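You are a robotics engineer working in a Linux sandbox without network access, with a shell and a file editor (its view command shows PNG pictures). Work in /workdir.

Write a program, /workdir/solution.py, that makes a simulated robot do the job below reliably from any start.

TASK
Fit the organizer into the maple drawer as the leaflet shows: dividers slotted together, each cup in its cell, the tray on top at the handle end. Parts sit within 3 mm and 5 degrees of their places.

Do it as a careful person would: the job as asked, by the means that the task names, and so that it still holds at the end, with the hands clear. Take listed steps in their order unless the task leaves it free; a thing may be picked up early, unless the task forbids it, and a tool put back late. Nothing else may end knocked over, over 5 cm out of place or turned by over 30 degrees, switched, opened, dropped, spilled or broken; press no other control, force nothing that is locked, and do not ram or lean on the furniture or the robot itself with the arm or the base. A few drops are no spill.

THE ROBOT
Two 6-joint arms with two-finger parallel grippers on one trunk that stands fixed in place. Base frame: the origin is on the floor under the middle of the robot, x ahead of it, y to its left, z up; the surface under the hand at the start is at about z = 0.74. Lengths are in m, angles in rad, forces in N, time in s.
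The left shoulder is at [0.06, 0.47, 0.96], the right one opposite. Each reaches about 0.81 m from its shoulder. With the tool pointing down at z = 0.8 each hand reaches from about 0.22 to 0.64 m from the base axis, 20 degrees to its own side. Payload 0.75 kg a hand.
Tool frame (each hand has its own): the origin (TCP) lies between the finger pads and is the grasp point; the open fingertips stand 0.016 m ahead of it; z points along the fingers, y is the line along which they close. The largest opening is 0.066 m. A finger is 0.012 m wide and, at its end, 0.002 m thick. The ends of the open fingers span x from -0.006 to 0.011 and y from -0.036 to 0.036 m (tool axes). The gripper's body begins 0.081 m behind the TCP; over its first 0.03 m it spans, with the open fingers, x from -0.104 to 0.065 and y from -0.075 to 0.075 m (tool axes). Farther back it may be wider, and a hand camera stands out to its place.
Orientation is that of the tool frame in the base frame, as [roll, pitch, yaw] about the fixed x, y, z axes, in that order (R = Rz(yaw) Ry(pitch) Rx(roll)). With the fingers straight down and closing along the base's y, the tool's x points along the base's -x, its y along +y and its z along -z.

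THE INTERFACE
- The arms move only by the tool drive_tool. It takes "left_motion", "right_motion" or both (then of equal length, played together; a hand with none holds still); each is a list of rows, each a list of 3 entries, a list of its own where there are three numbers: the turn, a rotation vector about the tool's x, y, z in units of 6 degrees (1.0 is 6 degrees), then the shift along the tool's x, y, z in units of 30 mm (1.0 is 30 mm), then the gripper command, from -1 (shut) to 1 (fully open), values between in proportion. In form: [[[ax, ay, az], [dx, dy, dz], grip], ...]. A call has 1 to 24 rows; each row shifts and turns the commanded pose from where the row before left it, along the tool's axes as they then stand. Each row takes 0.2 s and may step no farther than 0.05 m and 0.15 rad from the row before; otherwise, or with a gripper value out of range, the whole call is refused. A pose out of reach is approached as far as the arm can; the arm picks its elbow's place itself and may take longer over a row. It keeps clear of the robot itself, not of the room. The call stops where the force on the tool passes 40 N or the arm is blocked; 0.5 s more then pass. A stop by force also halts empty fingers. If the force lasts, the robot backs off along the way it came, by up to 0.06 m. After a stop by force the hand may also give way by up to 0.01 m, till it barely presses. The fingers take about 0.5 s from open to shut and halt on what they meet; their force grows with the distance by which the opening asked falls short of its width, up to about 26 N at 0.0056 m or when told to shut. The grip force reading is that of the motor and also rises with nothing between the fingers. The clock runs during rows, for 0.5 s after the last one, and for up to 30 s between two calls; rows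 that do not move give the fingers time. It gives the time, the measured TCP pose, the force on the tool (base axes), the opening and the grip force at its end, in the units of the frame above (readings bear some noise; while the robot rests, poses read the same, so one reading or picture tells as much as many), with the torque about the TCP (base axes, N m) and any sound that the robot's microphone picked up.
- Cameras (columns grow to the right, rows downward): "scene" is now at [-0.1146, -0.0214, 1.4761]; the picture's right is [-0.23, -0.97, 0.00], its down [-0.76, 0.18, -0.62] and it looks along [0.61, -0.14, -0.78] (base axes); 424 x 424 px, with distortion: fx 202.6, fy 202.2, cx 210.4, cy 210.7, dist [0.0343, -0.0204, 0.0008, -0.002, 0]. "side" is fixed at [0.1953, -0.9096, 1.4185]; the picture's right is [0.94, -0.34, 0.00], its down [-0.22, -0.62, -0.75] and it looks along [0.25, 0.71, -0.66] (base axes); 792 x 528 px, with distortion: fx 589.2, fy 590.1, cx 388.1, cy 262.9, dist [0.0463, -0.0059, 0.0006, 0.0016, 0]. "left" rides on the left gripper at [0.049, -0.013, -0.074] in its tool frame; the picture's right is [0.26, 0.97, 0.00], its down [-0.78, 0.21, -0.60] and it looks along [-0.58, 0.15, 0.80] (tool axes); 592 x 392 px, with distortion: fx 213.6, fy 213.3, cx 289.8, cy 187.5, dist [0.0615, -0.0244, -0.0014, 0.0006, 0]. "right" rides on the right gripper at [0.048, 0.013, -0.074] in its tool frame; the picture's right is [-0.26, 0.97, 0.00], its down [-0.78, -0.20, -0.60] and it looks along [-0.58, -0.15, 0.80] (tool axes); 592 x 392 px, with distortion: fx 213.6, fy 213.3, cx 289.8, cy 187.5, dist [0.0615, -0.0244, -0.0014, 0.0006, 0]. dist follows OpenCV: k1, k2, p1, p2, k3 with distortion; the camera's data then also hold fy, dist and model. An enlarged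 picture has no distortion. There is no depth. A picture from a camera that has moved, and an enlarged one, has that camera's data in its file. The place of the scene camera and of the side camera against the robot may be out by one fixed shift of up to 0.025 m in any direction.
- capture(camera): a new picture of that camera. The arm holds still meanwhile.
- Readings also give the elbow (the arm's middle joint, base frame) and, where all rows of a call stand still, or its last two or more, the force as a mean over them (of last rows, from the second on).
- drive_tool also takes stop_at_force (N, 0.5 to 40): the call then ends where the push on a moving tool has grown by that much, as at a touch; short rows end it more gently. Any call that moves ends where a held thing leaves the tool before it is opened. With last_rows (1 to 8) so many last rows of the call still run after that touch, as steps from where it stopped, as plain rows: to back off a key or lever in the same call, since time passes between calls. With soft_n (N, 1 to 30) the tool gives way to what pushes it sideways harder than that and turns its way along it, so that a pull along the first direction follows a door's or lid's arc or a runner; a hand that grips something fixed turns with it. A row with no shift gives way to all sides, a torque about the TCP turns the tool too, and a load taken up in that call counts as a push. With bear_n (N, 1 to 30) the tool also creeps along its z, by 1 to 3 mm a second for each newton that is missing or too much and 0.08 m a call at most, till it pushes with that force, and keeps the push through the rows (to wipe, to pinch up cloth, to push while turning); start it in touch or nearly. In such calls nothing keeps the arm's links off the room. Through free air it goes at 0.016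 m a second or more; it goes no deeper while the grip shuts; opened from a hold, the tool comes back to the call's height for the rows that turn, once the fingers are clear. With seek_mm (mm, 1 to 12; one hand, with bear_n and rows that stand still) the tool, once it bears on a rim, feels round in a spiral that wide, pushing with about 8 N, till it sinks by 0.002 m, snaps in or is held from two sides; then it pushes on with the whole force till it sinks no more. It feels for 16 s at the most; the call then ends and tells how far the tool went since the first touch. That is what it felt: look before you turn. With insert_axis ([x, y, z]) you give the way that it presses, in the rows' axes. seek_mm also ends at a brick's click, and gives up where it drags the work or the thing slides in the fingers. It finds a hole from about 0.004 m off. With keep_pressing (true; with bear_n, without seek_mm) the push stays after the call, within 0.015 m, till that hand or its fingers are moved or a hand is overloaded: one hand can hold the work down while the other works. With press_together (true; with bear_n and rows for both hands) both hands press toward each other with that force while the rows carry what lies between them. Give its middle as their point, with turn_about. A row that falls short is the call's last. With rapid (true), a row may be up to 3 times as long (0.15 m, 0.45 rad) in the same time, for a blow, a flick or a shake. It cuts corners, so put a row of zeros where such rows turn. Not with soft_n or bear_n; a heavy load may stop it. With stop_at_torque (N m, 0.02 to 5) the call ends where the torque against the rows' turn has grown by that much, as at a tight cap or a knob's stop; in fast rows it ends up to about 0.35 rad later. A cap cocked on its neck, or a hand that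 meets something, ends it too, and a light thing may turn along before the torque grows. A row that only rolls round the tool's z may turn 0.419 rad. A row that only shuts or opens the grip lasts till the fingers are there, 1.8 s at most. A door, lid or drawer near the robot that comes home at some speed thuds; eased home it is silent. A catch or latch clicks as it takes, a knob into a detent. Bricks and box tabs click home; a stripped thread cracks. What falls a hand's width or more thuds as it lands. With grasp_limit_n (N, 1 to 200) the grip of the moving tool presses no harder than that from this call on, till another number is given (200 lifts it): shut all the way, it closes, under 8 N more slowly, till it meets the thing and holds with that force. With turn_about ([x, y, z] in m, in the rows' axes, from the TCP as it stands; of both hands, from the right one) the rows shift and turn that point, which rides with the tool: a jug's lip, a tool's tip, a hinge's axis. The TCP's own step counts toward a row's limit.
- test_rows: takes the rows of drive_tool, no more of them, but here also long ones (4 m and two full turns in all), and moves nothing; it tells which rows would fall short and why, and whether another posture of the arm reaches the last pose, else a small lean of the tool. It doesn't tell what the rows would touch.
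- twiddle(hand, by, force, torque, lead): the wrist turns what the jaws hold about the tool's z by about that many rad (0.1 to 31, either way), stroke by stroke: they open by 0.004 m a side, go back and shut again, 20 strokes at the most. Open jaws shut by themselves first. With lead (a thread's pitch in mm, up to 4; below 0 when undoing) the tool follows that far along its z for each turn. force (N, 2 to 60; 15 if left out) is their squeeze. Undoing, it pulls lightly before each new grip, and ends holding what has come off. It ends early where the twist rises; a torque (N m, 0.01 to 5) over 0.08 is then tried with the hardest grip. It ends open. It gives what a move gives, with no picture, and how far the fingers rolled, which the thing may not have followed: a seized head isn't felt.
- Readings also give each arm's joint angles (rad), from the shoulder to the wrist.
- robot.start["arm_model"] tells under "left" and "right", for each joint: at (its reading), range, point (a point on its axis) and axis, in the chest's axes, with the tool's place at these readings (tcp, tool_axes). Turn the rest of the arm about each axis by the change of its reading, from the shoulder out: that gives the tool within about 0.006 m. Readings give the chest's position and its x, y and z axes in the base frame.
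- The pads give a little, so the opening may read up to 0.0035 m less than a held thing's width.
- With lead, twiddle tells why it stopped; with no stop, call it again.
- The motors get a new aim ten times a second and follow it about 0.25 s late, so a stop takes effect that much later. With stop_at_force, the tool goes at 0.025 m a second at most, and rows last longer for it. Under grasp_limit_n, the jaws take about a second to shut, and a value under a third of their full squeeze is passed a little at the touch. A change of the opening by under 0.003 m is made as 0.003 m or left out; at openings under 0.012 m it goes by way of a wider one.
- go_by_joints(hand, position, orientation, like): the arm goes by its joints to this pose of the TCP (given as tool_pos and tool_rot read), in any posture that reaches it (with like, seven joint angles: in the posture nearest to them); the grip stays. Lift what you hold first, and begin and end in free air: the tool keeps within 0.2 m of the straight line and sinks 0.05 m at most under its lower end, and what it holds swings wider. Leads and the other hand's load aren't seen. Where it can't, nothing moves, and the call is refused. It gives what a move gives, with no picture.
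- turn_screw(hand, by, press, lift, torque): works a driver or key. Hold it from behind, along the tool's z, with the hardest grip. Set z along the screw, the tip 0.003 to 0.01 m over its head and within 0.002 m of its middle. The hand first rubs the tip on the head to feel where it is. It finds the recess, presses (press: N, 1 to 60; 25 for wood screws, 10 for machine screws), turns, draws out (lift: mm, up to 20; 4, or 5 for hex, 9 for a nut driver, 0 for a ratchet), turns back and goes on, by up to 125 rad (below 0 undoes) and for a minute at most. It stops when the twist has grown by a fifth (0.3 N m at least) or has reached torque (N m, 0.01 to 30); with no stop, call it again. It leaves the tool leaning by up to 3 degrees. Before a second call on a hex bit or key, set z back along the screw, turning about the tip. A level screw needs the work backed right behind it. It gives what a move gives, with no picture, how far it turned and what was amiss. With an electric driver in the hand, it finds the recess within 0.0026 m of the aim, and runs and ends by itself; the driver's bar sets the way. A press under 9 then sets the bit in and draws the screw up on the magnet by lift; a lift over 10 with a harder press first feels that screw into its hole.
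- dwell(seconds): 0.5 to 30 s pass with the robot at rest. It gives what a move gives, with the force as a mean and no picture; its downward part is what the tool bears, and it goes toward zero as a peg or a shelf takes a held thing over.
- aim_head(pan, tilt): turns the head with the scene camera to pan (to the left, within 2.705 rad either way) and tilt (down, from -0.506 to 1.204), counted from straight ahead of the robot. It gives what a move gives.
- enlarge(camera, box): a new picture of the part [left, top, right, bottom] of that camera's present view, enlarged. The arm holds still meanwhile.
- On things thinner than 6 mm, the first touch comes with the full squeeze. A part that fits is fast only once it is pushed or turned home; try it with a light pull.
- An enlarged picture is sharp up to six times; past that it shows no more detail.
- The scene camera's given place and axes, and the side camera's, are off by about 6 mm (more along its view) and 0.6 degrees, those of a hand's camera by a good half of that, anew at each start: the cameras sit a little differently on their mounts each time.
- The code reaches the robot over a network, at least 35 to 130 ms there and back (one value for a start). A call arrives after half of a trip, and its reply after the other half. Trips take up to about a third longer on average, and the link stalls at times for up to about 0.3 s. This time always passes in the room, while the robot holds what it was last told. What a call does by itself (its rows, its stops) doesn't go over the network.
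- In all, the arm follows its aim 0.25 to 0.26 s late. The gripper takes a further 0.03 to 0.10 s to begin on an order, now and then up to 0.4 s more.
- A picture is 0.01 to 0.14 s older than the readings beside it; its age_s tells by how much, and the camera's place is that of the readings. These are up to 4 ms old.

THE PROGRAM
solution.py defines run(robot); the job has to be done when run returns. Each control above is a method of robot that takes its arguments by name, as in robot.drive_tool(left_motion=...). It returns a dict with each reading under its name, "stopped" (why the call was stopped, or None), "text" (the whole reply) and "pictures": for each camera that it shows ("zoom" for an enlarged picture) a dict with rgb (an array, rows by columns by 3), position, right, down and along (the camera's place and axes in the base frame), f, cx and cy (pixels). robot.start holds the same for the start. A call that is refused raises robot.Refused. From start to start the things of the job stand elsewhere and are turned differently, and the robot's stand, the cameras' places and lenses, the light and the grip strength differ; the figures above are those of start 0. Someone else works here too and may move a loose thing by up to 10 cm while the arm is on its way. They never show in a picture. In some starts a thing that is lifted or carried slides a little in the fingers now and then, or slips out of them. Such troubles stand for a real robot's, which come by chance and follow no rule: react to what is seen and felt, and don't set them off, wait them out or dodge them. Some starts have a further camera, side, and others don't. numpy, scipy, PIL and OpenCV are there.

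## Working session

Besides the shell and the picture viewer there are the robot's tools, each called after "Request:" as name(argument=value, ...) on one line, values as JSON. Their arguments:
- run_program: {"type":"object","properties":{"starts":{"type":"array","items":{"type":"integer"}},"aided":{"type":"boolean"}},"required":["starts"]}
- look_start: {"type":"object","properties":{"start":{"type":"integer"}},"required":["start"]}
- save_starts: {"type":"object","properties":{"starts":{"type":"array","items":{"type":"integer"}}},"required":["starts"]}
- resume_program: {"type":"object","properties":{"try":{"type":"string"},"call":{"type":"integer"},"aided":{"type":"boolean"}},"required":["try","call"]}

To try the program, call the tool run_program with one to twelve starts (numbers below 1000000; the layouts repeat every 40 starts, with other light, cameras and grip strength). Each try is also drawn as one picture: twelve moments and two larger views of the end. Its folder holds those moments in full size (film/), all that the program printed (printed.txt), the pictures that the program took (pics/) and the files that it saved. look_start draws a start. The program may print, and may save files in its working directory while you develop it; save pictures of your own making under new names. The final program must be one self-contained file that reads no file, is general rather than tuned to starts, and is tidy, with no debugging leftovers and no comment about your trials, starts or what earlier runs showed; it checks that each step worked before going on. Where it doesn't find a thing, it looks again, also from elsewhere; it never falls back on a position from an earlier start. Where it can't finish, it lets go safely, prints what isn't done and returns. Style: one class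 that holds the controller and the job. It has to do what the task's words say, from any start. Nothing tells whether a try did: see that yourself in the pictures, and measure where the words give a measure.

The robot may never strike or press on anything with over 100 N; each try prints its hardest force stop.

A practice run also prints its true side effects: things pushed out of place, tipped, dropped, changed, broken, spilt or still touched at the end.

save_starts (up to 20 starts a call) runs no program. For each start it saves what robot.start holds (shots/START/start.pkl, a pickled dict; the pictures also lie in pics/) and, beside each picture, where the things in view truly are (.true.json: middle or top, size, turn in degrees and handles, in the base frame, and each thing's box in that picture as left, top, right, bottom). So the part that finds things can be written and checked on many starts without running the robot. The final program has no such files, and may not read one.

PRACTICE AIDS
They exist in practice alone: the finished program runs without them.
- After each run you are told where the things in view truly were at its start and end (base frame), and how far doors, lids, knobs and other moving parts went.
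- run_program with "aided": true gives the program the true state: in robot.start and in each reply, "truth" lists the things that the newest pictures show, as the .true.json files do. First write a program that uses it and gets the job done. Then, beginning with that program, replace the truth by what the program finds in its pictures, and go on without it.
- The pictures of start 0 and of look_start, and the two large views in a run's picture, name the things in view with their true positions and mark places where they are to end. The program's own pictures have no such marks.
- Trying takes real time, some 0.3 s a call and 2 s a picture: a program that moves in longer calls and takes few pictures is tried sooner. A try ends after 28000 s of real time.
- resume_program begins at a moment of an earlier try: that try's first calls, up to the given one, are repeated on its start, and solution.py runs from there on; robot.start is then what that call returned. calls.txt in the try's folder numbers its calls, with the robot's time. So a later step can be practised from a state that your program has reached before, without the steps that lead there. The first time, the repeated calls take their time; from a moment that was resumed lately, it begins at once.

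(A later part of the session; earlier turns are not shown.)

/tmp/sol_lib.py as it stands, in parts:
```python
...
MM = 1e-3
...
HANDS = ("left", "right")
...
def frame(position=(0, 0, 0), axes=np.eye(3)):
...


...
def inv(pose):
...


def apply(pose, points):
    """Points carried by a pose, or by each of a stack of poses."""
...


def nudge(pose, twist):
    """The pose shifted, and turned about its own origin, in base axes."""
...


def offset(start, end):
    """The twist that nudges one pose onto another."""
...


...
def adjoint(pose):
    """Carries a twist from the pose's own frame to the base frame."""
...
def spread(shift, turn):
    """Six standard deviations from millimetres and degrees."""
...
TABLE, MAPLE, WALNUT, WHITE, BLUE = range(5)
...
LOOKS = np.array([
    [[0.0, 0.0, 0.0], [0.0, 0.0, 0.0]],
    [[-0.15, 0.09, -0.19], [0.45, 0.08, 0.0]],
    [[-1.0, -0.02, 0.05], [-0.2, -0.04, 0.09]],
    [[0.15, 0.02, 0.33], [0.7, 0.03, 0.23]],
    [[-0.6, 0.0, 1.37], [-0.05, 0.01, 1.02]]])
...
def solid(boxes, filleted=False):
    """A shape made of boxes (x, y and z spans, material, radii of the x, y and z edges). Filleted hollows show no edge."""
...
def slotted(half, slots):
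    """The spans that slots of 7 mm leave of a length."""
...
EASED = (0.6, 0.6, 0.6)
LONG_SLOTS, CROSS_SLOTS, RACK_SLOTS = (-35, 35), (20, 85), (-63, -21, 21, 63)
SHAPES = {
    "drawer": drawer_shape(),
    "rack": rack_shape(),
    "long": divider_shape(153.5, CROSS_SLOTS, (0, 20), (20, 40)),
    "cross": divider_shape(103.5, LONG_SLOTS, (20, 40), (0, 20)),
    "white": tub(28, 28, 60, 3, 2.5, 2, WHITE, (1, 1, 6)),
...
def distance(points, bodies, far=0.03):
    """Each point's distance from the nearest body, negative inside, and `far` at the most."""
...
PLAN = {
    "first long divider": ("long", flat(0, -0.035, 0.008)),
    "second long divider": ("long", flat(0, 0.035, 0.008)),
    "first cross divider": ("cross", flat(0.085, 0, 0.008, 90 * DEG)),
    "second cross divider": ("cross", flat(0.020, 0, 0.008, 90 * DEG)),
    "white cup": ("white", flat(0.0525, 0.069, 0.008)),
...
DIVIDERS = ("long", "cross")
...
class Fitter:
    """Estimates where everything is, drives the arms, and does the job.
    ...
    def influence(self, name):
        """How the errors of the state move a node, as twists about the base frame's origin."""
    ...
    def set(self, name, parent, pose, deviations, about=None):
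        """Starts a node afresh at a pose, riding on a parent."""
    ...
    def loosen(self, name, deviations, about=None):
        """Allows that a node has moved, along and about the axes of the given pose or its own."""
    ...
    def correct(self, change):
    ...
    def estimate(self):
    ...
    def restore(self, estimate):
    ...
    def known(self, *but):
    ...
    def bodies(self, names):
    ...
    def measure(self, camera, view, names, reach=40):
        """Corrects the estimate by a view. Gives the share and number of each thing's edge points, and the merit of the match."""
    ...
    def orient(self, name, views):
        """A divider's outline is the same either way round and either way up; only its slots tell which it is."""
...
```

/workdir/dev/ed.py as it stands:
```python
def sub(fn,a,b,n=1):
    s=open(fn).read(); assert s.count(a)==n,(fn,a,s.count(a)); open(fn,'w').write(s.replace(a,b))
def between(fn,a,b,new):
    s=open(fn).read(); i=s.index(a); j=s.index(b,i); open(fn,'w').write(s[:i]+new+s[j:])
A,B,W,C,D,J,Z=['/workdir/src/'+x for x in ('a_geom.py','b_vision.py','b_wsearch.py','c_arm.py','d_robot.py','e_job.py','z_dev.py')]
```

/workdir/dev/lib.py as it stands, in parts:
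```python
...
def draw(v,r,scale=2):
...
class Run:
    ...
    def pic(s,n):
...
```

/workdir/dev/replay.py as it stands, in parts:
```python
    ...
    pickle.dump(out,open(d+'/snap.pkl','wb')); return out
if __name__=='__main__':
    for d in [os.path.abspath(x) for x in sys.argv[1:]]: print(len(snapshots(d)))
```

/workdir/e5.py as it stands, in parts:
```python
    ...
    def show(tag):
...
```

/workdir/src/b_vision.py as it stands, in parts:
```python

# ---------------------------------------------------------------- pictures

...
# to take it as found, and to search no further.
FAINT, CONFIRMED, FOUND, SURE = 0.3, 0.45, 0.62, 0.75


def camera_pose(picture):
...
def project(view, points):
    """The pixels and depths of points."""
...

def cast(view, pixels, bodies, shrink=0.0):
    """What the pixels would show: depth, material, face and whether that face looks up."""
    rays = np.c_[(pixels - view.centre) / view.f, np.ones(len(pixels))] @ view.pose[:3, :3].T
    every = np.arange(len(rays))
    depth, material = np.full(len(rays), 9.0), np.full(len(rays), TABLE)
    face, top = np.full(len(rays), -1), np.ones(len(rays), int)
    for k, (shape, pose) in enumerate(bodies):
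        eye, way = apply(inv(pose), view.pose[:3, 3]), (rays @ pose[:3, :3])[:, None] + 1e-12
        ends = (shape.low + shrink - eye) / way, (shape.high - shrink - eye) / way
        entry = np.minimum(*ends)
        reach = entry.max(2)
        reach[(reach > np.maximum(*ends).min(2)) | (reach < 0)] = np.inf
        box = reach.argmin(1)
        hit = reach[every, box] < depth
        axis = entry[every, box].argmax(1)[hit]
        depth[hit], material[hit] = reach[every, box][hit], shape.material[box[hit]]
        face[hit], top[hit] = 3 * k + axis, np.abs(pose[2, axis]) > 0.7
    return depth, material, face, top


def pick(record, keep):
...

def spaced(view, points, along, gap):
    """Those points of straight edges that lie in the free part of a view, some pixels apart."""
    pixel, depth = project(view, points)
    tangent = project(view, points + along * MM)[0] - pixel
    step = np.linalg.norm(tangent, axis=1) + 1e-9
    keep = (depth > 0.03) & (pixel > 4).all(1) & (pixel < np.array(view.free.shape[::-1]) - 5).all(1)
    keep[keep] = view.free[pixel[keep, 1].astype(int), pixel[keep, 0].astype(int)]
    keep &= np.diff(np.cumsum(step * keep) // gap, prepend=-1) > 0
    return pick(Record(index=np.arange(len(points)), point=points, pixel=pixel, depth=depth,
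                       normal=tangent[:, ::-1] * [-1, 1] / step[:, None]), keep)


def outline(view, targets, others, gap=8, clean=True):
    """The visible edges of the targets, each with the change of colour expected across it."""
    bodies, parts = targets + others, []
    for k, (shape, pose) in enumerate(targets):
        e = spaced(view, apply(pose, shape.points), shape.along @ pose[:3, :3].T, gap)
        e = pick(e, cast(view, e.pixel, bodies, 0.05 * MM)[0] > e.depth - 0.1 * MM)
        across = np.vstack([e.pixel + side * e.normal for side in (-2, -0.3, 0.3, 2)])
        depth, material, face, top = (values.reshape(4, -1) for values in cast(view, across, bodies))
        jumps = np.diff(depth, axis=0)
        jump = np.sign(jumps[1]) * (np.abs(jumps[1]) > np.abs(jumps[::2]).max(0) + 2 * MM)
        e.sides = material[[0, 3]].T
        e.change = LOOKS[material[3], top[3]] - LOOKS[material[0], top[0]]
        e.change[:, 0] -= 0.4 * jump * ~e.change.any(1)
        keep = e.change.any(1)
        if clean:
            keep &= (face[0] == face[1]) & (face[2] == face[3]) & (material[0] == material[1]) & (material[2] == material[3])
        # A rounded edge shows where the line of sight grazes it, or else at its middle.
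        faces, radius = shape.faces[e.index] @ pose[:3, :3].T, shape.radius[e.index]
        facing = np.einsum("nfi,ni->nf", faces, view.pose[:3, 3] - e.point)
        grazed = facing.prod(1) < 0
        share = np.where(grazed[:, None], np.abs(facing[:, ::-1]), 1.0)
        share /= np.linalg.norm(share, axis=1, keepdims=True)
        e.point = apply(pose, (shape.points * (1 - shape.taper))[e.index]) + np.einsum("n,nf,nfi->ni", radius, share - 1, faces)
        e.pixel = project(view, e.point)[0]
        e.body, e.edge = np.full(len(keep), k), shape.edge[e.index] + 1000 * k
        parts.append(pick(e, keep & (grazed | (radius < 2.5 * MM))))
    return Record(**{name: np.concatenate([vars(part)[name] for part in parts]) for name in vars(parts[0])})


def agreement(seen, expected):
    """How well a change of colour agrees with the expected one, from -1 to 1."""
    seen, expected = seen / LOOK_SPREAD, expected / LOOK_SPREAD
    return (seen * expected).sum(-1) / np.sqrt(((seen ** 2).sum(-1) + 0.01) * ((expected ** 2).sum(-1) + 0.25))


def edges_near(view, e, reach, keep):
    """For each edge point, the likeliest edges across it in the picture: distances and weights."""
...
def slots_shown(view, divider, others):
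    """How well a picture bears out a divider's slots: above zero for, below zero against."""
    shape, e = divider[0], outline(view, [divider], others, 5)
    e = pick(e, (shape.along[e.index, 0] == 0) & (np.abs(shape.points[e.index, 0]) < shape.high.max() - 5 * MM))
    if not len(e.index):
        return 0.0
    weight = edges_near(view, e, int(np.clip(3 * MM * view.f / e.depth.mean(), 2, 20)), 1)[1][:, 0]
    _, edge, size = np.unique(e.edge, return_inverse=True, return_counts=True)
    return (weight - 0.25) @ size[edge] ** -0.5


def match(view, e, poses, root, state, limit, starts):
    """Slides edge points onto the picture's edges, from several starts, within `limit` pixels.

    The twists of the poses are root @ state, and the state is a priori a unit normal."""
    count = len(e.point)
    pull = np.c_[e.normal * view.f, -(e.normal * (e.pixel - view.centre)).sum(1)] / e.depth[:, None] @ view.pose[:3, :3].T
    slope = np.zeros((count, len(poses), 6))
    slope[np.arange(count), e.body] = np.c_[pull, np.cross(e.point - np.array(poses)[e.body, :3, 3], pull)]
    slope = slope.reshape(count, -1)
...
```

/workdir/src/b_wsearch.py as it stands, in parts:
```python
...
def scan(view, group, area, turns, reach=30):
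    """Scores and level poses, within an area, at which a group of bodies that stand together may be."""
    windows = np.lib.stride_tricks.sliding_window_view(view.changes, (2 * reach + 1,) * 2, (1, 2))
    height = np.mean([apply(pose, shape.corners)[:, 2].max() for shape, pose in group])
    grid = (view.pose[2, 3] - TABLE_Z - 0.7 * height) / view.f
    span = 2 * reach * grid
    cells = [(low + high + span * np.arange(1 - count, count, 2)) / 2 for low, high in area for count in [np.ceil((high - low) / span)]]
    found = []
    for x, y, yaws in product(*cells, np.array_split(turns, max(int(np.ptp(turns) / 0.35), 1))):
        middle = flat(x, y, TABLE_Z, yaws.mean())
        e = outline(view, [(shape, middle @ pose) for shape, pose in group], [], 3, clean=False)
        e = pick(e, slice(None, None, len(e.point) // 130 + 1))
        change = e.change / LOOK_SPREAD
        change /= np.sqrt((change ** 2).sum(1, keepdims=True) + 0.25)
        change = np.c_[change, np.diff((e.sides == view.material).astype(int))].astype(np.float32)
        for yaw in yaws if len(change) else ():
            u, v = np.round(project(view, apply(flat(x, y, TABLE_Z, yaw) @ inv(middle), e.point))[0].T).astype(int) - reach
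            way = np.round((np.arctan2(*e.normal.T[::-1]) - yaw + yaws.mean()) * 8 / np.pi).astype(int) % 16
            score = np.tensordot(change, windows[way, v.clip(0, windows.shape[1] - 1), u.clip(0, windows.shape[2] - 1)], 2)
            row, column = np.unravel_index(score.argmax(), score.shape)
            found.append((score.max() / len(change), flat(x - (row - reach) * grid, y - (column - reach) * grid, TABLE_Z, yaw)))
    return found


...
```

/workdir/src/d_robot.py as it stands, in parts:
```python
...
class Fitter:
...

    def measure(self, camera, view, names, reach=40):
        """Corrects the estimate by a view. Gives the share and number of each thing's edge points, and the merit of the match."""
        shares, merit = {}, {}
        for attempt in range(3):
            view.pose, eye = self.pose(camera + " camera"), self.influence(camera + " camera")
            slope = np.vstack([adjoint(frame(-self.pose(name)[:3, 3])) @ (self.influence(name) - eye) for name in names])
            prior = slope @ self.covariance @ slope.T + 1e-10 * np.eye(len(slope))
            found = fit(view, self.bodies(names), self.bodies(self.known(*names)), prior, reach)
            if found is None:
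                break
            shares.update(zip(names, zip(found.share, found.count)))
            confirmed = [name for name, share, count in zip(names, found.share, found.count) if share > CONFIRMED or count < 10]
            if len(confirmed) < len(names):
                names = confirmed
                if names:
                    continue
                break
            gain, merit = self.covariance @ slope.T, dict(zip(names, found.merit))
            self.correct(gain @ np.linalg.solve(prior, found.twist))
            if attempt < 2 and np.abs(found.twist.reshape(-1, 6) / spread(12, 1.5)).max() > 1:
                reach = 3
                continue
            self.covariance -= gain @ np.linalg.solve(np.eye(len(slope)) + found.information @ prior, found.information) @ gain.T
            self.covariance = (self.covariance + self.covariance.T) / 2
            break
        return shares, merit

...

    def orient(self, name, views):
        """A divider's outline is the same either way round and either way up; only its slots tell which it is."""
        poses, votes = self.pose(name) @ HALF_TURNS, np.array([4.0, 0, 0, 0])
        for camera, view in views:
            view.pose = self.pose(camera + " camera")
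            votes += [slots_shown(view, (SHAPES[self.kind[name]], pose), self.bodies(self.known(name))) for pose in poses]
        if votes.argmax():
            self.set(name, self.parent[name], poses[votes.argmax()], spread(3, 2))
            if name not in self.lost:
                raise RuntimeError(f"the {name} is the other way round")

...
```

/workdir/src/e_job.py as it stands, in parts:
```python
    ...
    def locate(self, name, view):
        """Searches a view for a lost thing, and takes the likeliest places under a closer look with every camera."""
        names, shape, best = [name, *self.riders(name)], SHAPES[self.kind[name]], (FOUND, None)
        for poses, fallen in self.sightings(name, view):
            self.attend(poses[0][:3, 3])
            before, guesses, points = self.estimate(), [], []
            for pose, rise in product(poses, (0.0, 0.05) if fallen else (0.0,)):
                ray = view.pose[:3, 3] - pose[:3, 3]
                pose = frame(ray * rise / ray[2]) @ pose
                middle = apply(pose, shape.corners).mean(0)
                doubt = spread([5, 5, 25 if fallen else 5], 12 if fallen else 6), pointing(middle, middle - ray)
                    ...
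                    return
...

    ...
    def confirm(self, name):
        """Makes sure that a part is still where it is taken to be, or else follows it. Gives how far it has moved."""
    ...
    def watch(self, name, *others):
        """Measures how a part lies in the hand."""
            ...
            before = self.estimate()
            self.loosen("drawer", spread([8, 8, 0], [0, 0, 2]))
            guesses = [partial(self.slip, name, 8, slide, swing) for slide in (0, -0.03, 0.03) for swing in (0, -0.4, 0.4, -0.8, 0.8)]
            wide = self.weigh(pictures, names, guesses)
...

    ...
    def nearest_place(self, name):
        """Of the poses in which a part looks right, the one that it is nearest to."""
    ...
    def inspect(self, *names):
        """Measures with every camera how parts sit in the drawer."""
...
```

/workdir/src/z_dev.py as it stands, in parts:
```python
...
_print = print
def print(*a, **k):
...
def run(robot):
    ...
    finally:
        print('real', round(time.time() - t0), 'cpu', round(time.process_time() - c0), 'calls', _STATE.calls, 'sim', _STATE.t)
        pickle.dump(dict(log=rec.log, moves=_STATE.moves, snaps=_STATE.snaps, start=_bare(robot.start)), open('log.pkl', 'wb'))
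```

View /workdir/v/m.png

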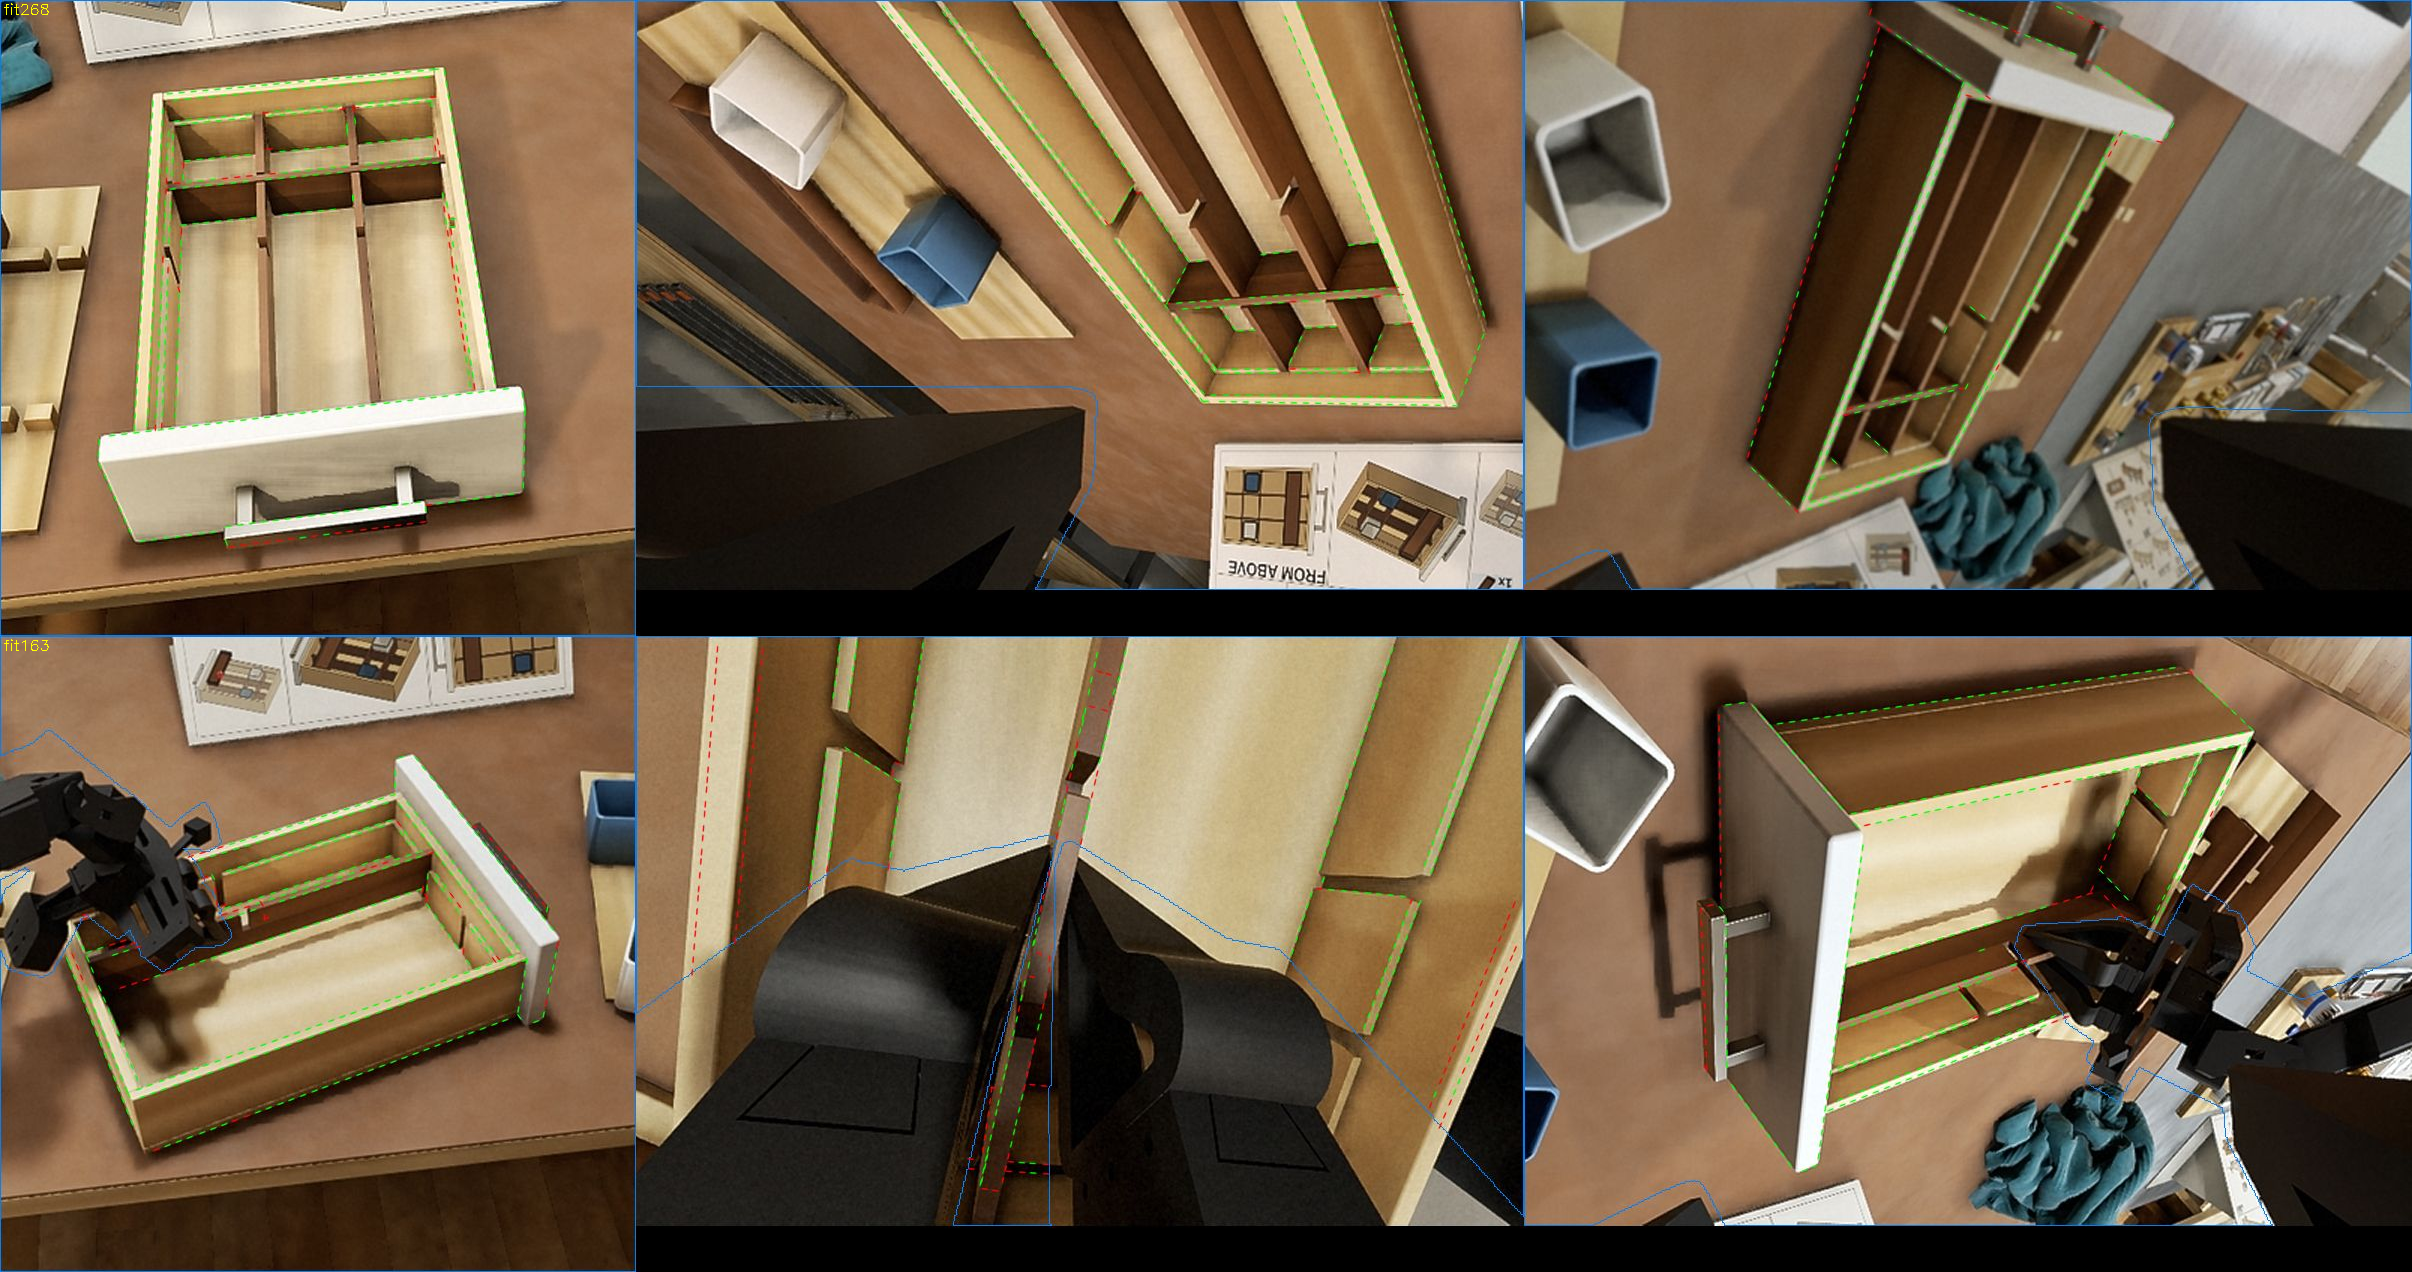

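```bash
cd /workdir && cp -r src src_old7 && cat > /tmp/e2.py <<'EOF'
import sys; sys.path.insert(0,'/workdir/dev')
from ed import *
sub(B,'''def cast(view, pixels, bodies, shrink=0.0):
    """What the pixels would show: depth, material, face and whether that face looks up."""''','''def cast(view, pixels, bodies, favourite, shrink=0.0):
    """What the pixels would show: depth, material, face and whether that face looks up.

    The favourite body still shows where it is reckoned to be sunk a little into another."""''')
sub(B,'''        box = reach.argmin(1)
        hit = reach[every, box] < depth
''','''        box = reach.argmin(1)
        hit = reach[every, box] + 3 * MM * ((face // 3 == favourite) * -1 + (k == favourite) * -1 * 0) < depth
''')
between(B,'''        hit = reach[every, box] + 3 * MM''','''        axis = entry''','''        hit = reach[every, box] + SUNK * (face // 3 == favourite) - SUNK * (k == favourite) < depth
''')
sub(B,'''FAINT, CONFIRMED, FOUND, SURE = 0.3, 0.45, 0.62, 0.75
''','''FAINT, CONFIRMED, FOUND, SURE = 0.3, 0.45, 0.62, 0.75
SUNK = 3 * MM
''')
sub(B,'''def spaced(view''','''def join(records):
    return Record(**{name: np.concatenate([vars(record)[name] for record in records]) for name in vars(records[0])})


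def spaced(view''')
between(B,'def outline(','def agreement(','''def outline(view, bodies, k, gap=8, clean=True):
    """The visible edges of one of the bodies, each with the change of colour expected across it."""
    shape, pose = bodies[k]
    e = spaced(view, apply(pose, shape.points), shape.along @ pose[:3, :3].T, gap)
    e = pick(e, cast(view, e.pixel, bodies, k, 0.05 * MM)[0] > e.depth - 0.1 * MM)
    across = np.vstack([e.pixel + side * e.normal for side in (-2, -0.3, 0.3, 2)])
    depth, material, face, top = (values.reshape(4, -1) for values in cast(view, across, bodies, k))
    jumps = np.diff(depth, axis=0)
    jump = np.sign(jumps[1]) * (np.abs(jumps[1]) > np.abs(jumps[::2]).max(0) + 2 * MM)
    e.sides, e.edge = material[[0, 3]].T, shape.edge[e.index]
    e.change = LOOKS[material[3], top[3]] - LOOKS[material[0], top[0]]
    e.change[:, 0] -= 0.4 * jump * ~e.change.any(1)
    keep = e.change.any(1)
    if clean:
        keep &= (face[0] == face[1]) & (face[2] == face[3]) & (material[0] == material[1]) & (material[2] == material[3])
    # A rounded edge shows where the line of sight grazes it, or else at its middle.
    faces, radius = shape.faces[e.index] @ pose[:3, :3].T, shape.radius[e.index]
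    facing = np.einsum("nfi,ni->nf", faces, view.pose[:3, 3] - e.point)
    grazed = facing.prod(1) < 0
    share = np.where(grazed[:, None], np.abs(facing[:, ::-1]), 1.0)
    share /= np.linalg.norm(share, axis=1, keepdims=True)
    e.point = apply(pose, (shape.points * (1 - shape.taper))[e.index]) + np.einsum("n,nf,nfi->ni", radius, share - 1, faces)
    e.pixel = project(view, e.point)[0]
    return pick(e, keep & (grazed | (radius < 2.5 * MM)))


''')
sub(B,'''outline(view, [divider], others, 5)''','''outline(view, [divider, *others], 0, 5)''')
s=open(B).read(); s=s[:s.index('def match(')]+'''def sight(views, bodies, root, state, limit):
    """The edge points of the first bodies in all views, how they move with the state, and the pictures' edges near them."""
    parts = []
    for v, (view, twists) in enumerate(zip(views, root)):
        moved = [(shape, nudge(pose, own @ state)) for (shape, pose), own in zip(bodies, twists)] + bodies[len(twists):]
        for k, own in enumerate(twists):
            e = outline(view, moved, k)
            count, pair = len(e.index), v * len(twists) + k
            if count:
                pull = np.c_[e.normal * view.f, -(e.normal * (e.pixel - view.centre)).sum(1)] / e.depth[:, None] @ view.pose[:3, :3].T
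                e.gain = np.c_[pull, np.cross(e.point - moved[k][1][:3, 3], pull)] @ own
                doubt = np.percentile(np.linalg.norm(e.gain, axis=1), 80)
                e.distance, e.weight = edges_near(view, e, int(np.clip(3 * min(doubt, limit) + 3, 5, 70)), 5 if limit > 5 else 3)
                e.pair, e.doubt, e.edge = np.full(count, pair), np.full(count, doubt), e.edge + 1000 * pair
                e.noise = 0.06 + (0.2 * MM * view.f / e.depth) ** 2
                parts.append(e)
    return join(parts) if parts else None


def match(e, state, limit, starts):
    """Slides edge points onto the pictures' edges, from several starts, within `limit` pixels."""
    gain, unit, wide = e.gain, np.eye(len(state)), np.minimum(e.doubt, limit)
    _, edge, size = np.unique(e.edge, return_inverse=True, return_counts=True)
    share = size[edge] ** -0.5
    moves = np.random.default_rng(0).normal(size=(starts if wide.max() > 1.2 else 1, len(state))) * (wide / e.doubt).min()
    moves[0] = 0
    for blur in np.maximum(np.outer(0.75 ** np.arange(13), np.maximum(0.35 * wide, 1)), 0.9):
        miss = e.distance - (moves @ gain.T)[..., None]
        odds = e.weight * np.exp(-0.5 * (miss / blur[:, None]) ** 2)
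        trust = share / (odds.sum(2) + 0.1) / blur ** 2
        curve = (gain.T * (odds.sum(2) * trust)[:, None]) @ gain + unit
        push = ((odds * miss).sum(2) * trust) @ gain - state - moves
        moves = moves + 1.3 * np.linalg.solve(curve, push[..., None])[..., 0]
    merit = (np.log1p(odds.max(2) / 0.1) - 0.7) @ share - 0.5 * ((state + moves) ** 2).sum(1)
    results = []
    for k in np.argsort(-merit):
        if len(results) < 3 and all(np.abs(gain @ (moves[k] - other.move)).max() > 4 for other in results):
            chosen = np.arange(len(gain)), odds[k].argmax(1)
            good = odds[k][chosen] / (odds[k][chosen] + 0.1)
            count, shown = np.bincount(e.pair), np.bincount(e.pair, good > 0.6)
            # The points of one edge share their errors, so each edge counts as two readings.
            trust = good / (0.16 + np.bincount(edge, good)[edge] / 2 * e.noise) * ((shown > CONFIRMED * count) | (count < 10))[e.pair]
            information = gain.T * trust @ gain + unit
            found = state + np.linalg.solve(information, gain.T * trust @ e.distance[chosen] - state)
            results.append(Record(state=found, move=moves[k], merit=merit[k], information=information, edges=e, good=good > 0.6))
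    return results


def fit(views, bodies, root, reach):
    """The state that best lays the first bodies' edges on those of all the pictures.

    In each view each of these bodies is nudged by root[view, body] @ state; the state is a priori a unit normal."""
    beam = [Record(state=np.zeros(root.shape[-1]))]
    for limit, starts, keep in ((reach, 64, 3), (min(reach, 5), 16, 2), (1.5, 1, 1), (1.0, 1, 1)):
        sights = [(sight(views, bodies, root, guess.state, limit), guess.state) for guess in beam]
        results = sorted((result for e, state in sights if e for result in match(e, state, limit, starts)), key=lambda result: -result.merit)
        if not results:
            return None
        beam = [result for result in results[:keep] if result.merit > results[0].merit - 30]
    best, pairs = beam[0], root.shape[:2]
    best.count, good = (np.bincount(best.edges.pair, values, np.prod(pairs)).reshape(pairs) for values in (None, best.good))
    best.share = good / np.maximum(best.count, 1)
    return best
'''
open(B,'w').write(s)
sub(W,'''        e = outline(view, [(shape, middle @ pose) for shape, pose in group], [], 3, clean=False)
''','''        e = join([outline(view, [(shape, middle @ pose) for shape, pose in group], k, 3, clean=False) for k in range(len(group))])
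''')
between(D,'    def measure(','    def orient(','''    def measure(self, views, names, reach):
        """Corrects the estimate by the views of some cameras, and gives the match."""
        for last in (False, False, True):
            for camera, view in views.items():
                view.pose = self.pose(camera + " camera")
            slope = np.vstack([adjoint(frame(-self.pose(name)[:3, 3])) @ (self.influence(name) - self.influence(camera + " camera"))
                               for camera in views for name in names])
            values, vectors = np.linalg.eigh(slope @ self.covariance @ slope.T)
            gain = self.covariance @ slope.T @ vectors[:, values > 1e-10] / np.sqrt(values[values > 1e-10])
            root = (slope @ gain).reshape(len(views), len(names), 6, -1)
            found = fit(list(views.values()), self.bodies([*names, *self.known(*names)]), root, reach)
            if found is None:
                return Record(merit=0, share=np.zeros(root.shape[:2]), count=np.zeros(root.shape[:2]))
            self.correct(gain @ found.state)
            if last or np.abs(root @ found.state / spread(12, 1.5)).max() < 1:
                self.covariance -= gain @ (np.eye(gain.shape[1]) - np.linalg.inv(found.information)) @ gain.T
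                self.covariance = (self.covariance + self.covariance.T) / 2
                return found
            reach = 3

    def weigh(self, pictures, names, guesses, reach=40):
        """Tries guesses about the first of these things on pictures, and keeps the first that no later one clearly beats.

        Gives for each thing the share of its edges that the pictures show."""
        views = {camera: self.view(camera, picture) for camera, picture in pictures.items()}
        start, best = self.estimate(), None
        for jostled in (False, True):
            for guess in guesses:
                self.restore(start)
                guess()
                if jostled:
                    self.loosen("drawer", spread([6, 6, 0], [0, 0, 1.5]))
                    for hand in HANDS:
                        self.loosen(hand, spread(2, 0.7))
                found = self.measure(views, names, reach)
                if best is None or found.merit > best.merit + 0.01 * abs(best.merit) + 5:
                    best, best.estimate = found, self.estimate()
            if "drawer" in self.lost or not ((best.share < SURE) & (best.count > 50) & (np.array(names) == "drawer")).any():
                break
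        self.restore(best.estimate)
        if self.kind[names[0]] in DIVIDERS:
            self.orient(names[0], views)
        weights = np.minimum(best.count, 50)
        return dict(zip(names, (best.share * weights).sum(0) / (weights.sum(0) + 2)))

''')
sub(D,'''        for camera, view in views:
            view.pose''','''        for camera, view in views.items():
            view.pose''')
sub(J,'''            self.loosen("drawer", spread([8, 8, 0], [0, 0, 2]))
            guesses = [partial(self.slip, name, 8''','''            guesses = [partial(self.slip, name, 8''')
EOF
python /tmp/e2.py && grep -n "favourite" src/b_vision.py && cat > dev/t40.py <<'EOF'
# replay logged looks with the present estimator: t40.py run [calls...]
from lib import *
def replay(R,sn,show=False):
    f=R.f; vars(f).update(deepcopy(sn['pre'])); pics={c:R.pic(p['call']) for c,p in sn['pictures'].items()}; names=sn['names']
    f.close_ups=lambda p: pics; f.attend=lambda *a: None; log=[]
    def m(v,n,r,f=f):
        x=Fitter.measure(f,v,n,r); log.append((x,v,deepcopy(f.local))); return x
    f.measure=m; err=''
    n=names[0]; t0=time.time()
    try:
        if n in f.lost or len(pics)==1: return None
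        if f.parent[n] in HANDS: f.watch(*names)
        elif len(names)==2 and names[1]=='drawer': f.inspect(n)
        else: f.confirm(names[-1])
    except RuntimeError as e: err=str(e)
    dt=time.time()-t0
    best=[l for l in log if hasattr(l[0],'estimate')][-1]
    def rel(): return inv(f.pose('drawer'))@f.pose(n) if len(names)==2 and names[1]=='drawer' else f.pose(n)
    new=rel(); D1=f.pose('drawer'); h1={h:f.pose(h) for h in HANDS}; cur=f.estimate()
    vars(f).update(deepcopy(sn['post'])); old=rel(); D0=f.pose('drawer')
    d=offset(np.eye(4),inv(old)@new)/spread(1,1); dd=offset(D0,D1)/spread(1,1); dh=[np.linalg.norm(offset(f.pose(h),h1[h])[:3])*1e3 for h in HANDS]
    f.restore(cur)
    if show:
        ims=[]
        for k,(c,v) in enumerate(best[1].items()):
            sel=best[0].edges.pair//len(names)==k; ims.append(draw(v,Record(edges=pick(best[0].edges,sel),good=best[0].good[sel]),1.5 if v.rgb.shape[1]<700 else 1))
        H=max(i.shape[0] for i in ims); cv2.imwrite(f'/workdir/v/r{sn["call"]}.jpg',np.hstack([cv2.copyMakeBorder(i,0,H-i.shape[0],0,0,0) for i in ims]))
    return Record(d=d,dd=dd,dh=dh,dt=dt,err=err,best=best[0],merits=[round(l[0].merit) for l in log],rel=offset(np.eye(4),inv(f.nearest_place(n))@f.pose(n))/spread(1,1) if n in PLAN else None)
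def line(sn,r):
    s=lambda x:' '.join(f'{v:.1f}' for v in x)
    return f"{sn['call']} {''.join(w[0] for w in sn['names'][0].split())}+{len(sn['names'])-1} {r.dt:.1f}s {r.merits} sh {' '.join('/'.join(f'{100*x:.0f}' for x in row) for row in r.best.share.T[:2])} d[{s(r.d)}] D[{s(r.dd[[0,1,5]])}] h[{s(r.dh)}] {r.err}"+(f' rel[{s(r.rel)}]' if r.rel is not None and abs(r.rel[:2]).max()<30 else '')
if __name__=='__main__':
    R=Run(sys.argv[1]); want=list(map(int,sys.argv[2:])); seen=set(); T=0; N=0
    for sn in R.snaps:
        if 'names' not in sn or (want and sn['call'] not in want) or (sn['call'],sn['names'][0]) in seen: continue
        seen.add((sn['call'],sn['names'][0]))
        r=replay(R,sn,bool(want))
        if r is None: continue
        T+=r.dt; N+=1
        if want or r.err or np.abs(r.d).max()>1.2 or np.abs(r.dd).max()>1.2 or max(r.dh)>1.5: print(line(sn,r),flush=True)
    print('looks',N,'time',round(T))
EOF
cd dev && export OMP_NUM_THREADS=1; python t40.py 017_start47 140 149 159 163 167 175 227 236 393 & python t40.py 017_start54 268 283 396 573 641 700; wait
```

```text
57:def cast(view, pixels, bodies, favourite, shrink=0.0):
60:    The favourite body still shows where it is reckoned to be sunk a little into another."""
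72:        hit = reach[every, box] + SUNK * (face // 3 == favourite) - SUNK * (k == favourite) < depth
140 fld+1 2.7s [368, 373] sh 76/58/81 84/93/82 d[-0.2 -0.1 -0.0 0.0 0.0 -0.0] D[0.0 -0.0 0.0] h[0.2 0.1]  rel[1.7 0.6 114.0 0.4 -0.1 -0.5]
149 fld+1 5.1s [340, 333, 328, 325] sh 91/54/94 90/70/85 d[-0.5 0.1 0.0 -0.1 0.0 0.1] D[0.0 0.1 -0.0] h[0.3 0.1]  rel[-0.1 -0.4 46.8 0.4 -0.0 -0.1]
159 fld+1 5.1s [341, 341, 341, 341] sh 88/50/85 88/60/87 d[-1.4 -0.4 -0.7 0.1 0.1 -0.0] D[-0.0 -0.1 0.0] h[0.6 0.1]  rel[-0.3 0.3 24.9 0.2 0.1 0.1]
163 fld+1 4.5s [335, 333, 341, 340] sh 80/51/85 89/63/86 d[0.0 0.1 -3.1 -0.9 -1.4 -0.0] D[0.0 0.1 -0.1] h[0.4 0.0]  rel[0.1 0.1 18.3 0.3 -0.2 0.2]
167 fld+1 7.1s [113, 160, 322, 351] sh 83/51/85 92/62/85 d[7.5 -0.8 -0.6 -0.1 -0.3 0.3] D[-3.6 11.3 0.1] h[0.2 0.4]  rel[0.1 -0.2 17.9 -1.1 0.1 -0.1]
175 fld+1 12.1s [200, 216, 252, 498, 494, 503] sh 98/91/96 90/87/85 d[-0.2 0.3 0.6 -0.3 -0.1 0.0] D[-3.5 10.9 -0.0] h[2.5 0.2]  rel[-0.0 0.1 -0.8 -0.1 0.0 0.1]
227 sld+1 3.8s [214, 217, 381, 382] sh 91/81/72 86/93/93 d[-6.6 -0.3 -0.4 0.2 -0.2 0.1] D[-3.6 10.7 0.0] h[2.3 0.4]  rel[-14.1 -0.3 117.5 -0.1 -0.0 -0.1]
236 sld+1 9.2s [263, 259, 328, 338] sh 89/85/86 88/91/75 d[-15.0 -0.7 -2.1 0.1 0.1 0.1] D[-4.4 13.0 -0.1] h[4.1 0.8]  rel[-10.0 -2.4 47.3 0.1 6.1 0.2]
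393 fcd+1 5.6s [272, 283, 356, 357] sh 52/50/57 88/92/88 d[0.7 -0.2 -1.9 -0.5 -0.1 0.1] D[-0.2 -0.1 -0.0] h[1.0 3.9]  rel[-1.1 1.1 114.1 -0.9 0.7 -0.4]
looks 9 time 55Traceback (most recent call last):
  File "/workdir/dev/t40.py", line 33, in <module>
    R=Run(sys.argv[1]); want=list(map(int,sys.argv[2:])); seen=set(); T=0; N=0
  File "/workdir/dev/lib.py", line 50, in __init__
    s.d=d='/workdir/runs/'+d; s.L=L=pickle.load(open(d+'/log.pkl','rb')); st=L['start']
                                                ~~~~^^^^^^^^^^^^^^^^^^^
FileNotFoundError: [Errno 2] No such file or directory: '/workdir/runs/017_start54/log.pkl'
```

```bash
cd /workdir && python - <<'EOF'
import sys; sys.path.insert(0,'dev')
from ed import *
sub(Z,"        print('real', round","        _print('real', round")
EOF
python mos.py 1 0.9 v/r140.jpg v/r159.jpg
```

```text
(no output)
```

View /workdir/v/m.png

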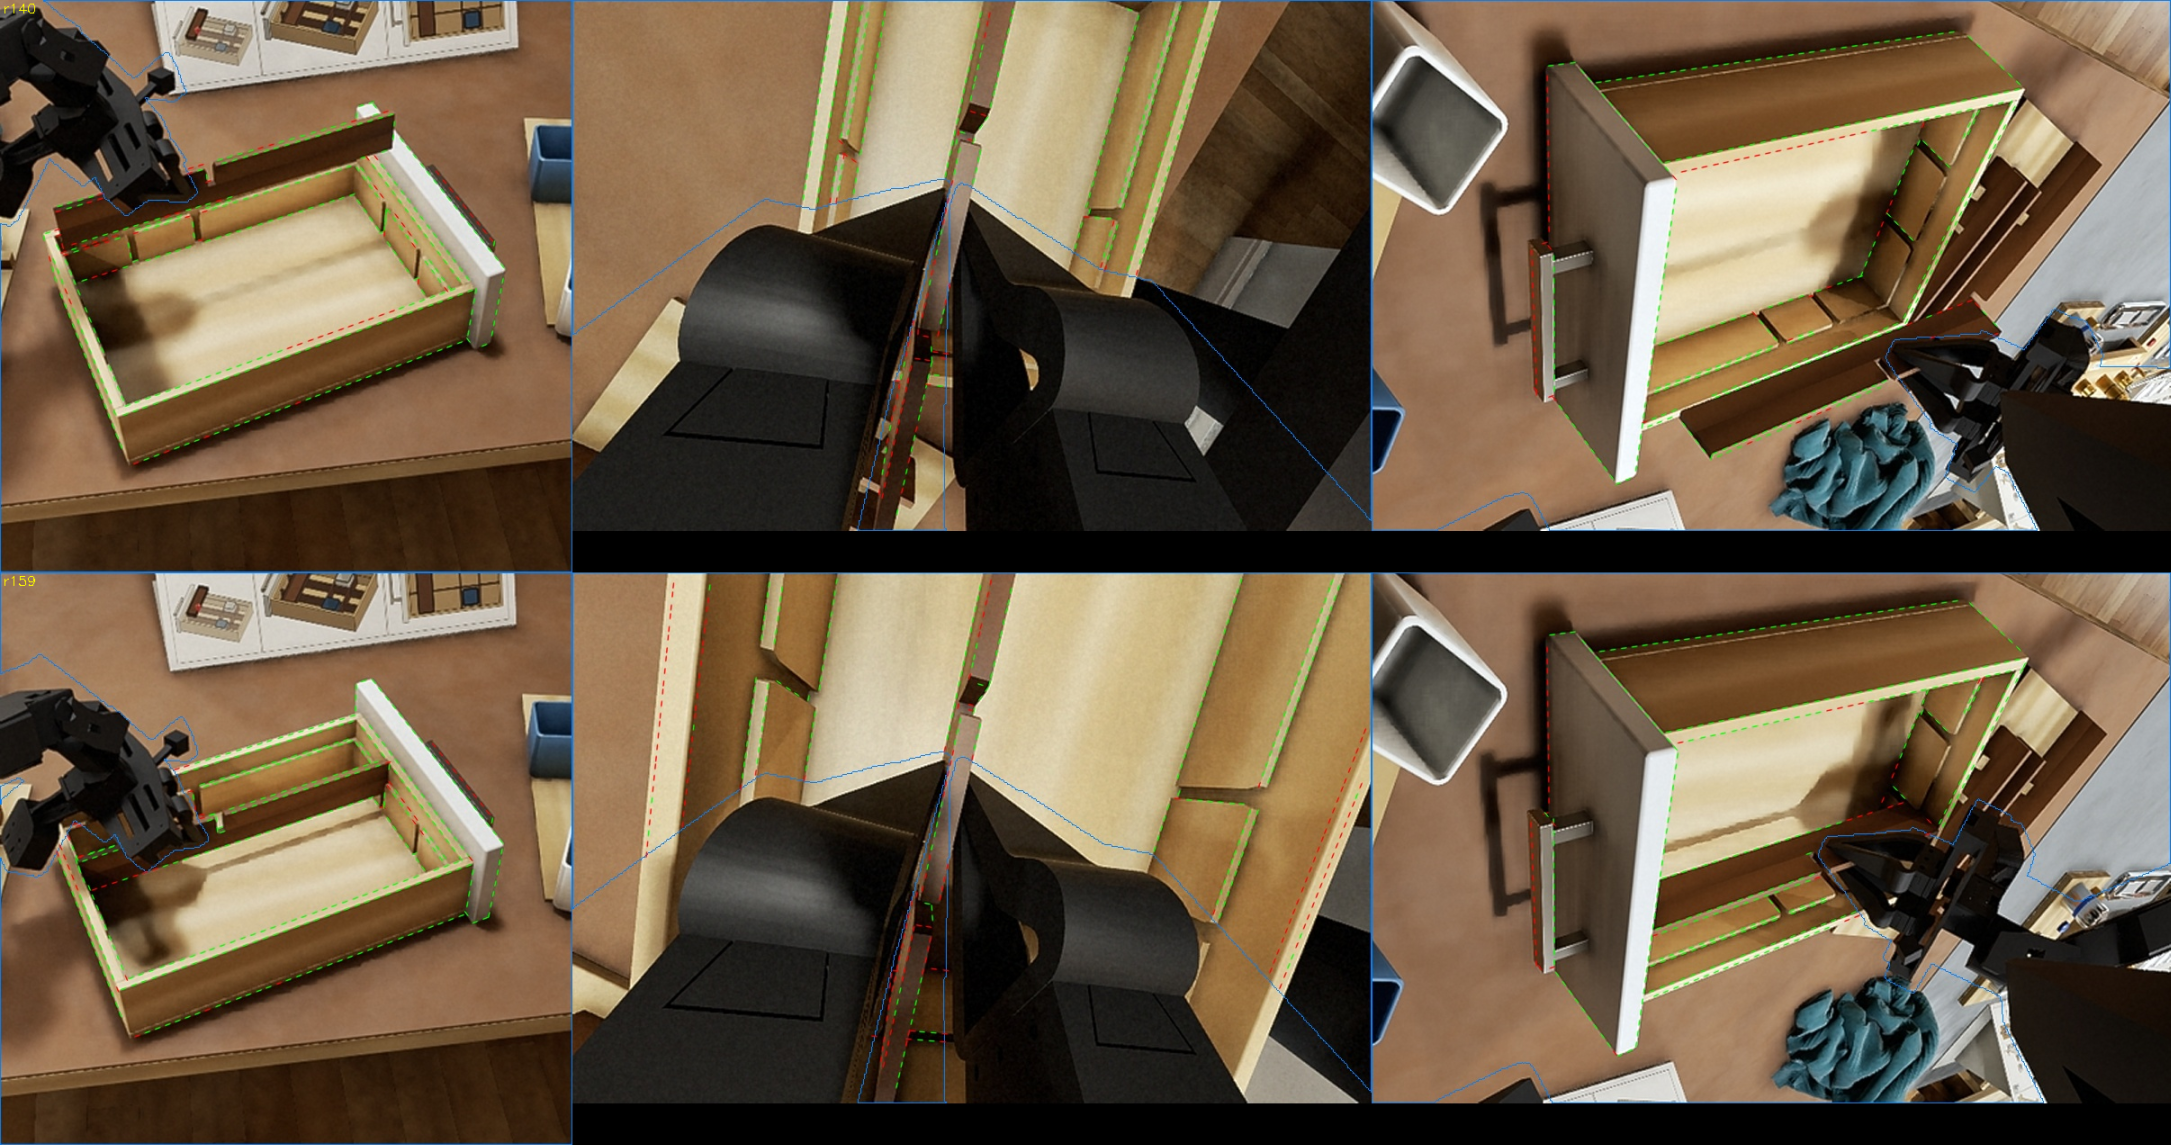

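```bash
cd /workdir/dev && cat > t41.py <<'EOF'
from lib import *
def shape(H=70,L=48,F=8,W=8,lin=4,P=100,PW=125,PT=18,hz=50,hx=211,hr=6,hw=60):
    boxes = [((-154, 154), (-104, 104), (0, F))]
    for s in (-1, 1):
        boxes += [((-154-W, 154+W), (104 * s, (104+W) * s), (0, H)), ((154 * s, (154+W) * s), (-104, 104), (0, H))]
        boxes += [(x, ((104-lin) * s, 104 * s), (F, L)) for x in slotted(154, CROSS_SLOTS)]
        boxes += [(((154-lin) * s, 154 * s), y, (F, L)) for y in slotted(104-lin, LONG_SLOTS)]
    front = [((-162-PT, -154-W), (-PW, PW), (0, P), WHITE, (3, 3, 3)), ((-hx-hr, -hx+hr), (-hw, hw), (hz-hr, hz+hr), WHITE, (6, 6, 6))]
    return solid([(*box, MAPLE, EASED) for box in boxes] + front)
cases=[]
for run in ('017_start47','017_start73','017_start56','016_start13'):
    R=Run(run); sn=[s for s in R.snaps if s.get('names',[0])[-1]=='drawer' and len(s['names'])==2 and s['call']<(160 if '47' in run else 400)]
    for s in sn[1::max(len(sn)//4,1)][:4]: cases.append((R,s,{c:R.pic(p['call']) for c,p in s['pictures'].items()}))
def total(**k):
    SHAPES['drawer']=shape(**k); out=[]
    for R,s,pics in cases:
        f=R.f; vars(f).update(deepcopy(s['post'])); views={c:f.view(c,p) for c,p in pics.items()}
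        for h in HANDS: f.loosen(h,spread(1,.3))
        f.loosen('scene camera',spread(1,.1))
        out.append(f.measure(views,['drawer'],3).merit)
    return np.array(out)
b=total(); print(len(cases),b.sum())
for k,vs in eval(sys.argv[1]).items():
    print(k,{v:round((total(**{k:v})-b).sum()) for v in vs},flush=True)
EOF
export OMP_NUM_THREADS=1; python t41.py "dict(H=(69,70.5,71,71.5,72,73),L=(47,47.5,48.5,49),F=(7,7.5,8.5,9))" & python t41.py "dict(W=(7.5,8.5,9),lin=(3.5,4.5,5),P=(99,101),PW=(124,126),PT=(17,19),hz=(48,52,55))"; wait
```

```text
14 4244.707853936337
W {7.5: -137, 8.5: -2, 9: -151}
14 4244.707853936337
H {69: -447, 70.5: 195, 71: 337, 71.5: 399, 72: 339, 73: -57}
lin {3.5: -468, 4.5: 124, 5: 141}
P {99: -19, 101: -55}
L {47: 177, 47.5: 102, 48.5: -190, 49: -304}
PW {124: -87, 126: -45}
PT {17: -152, 19: 14}
F {7: -26, 7.5: 3, 8.5: -42, 9: -156}
hz {48: -80, 52: -18, 55: -99}
```

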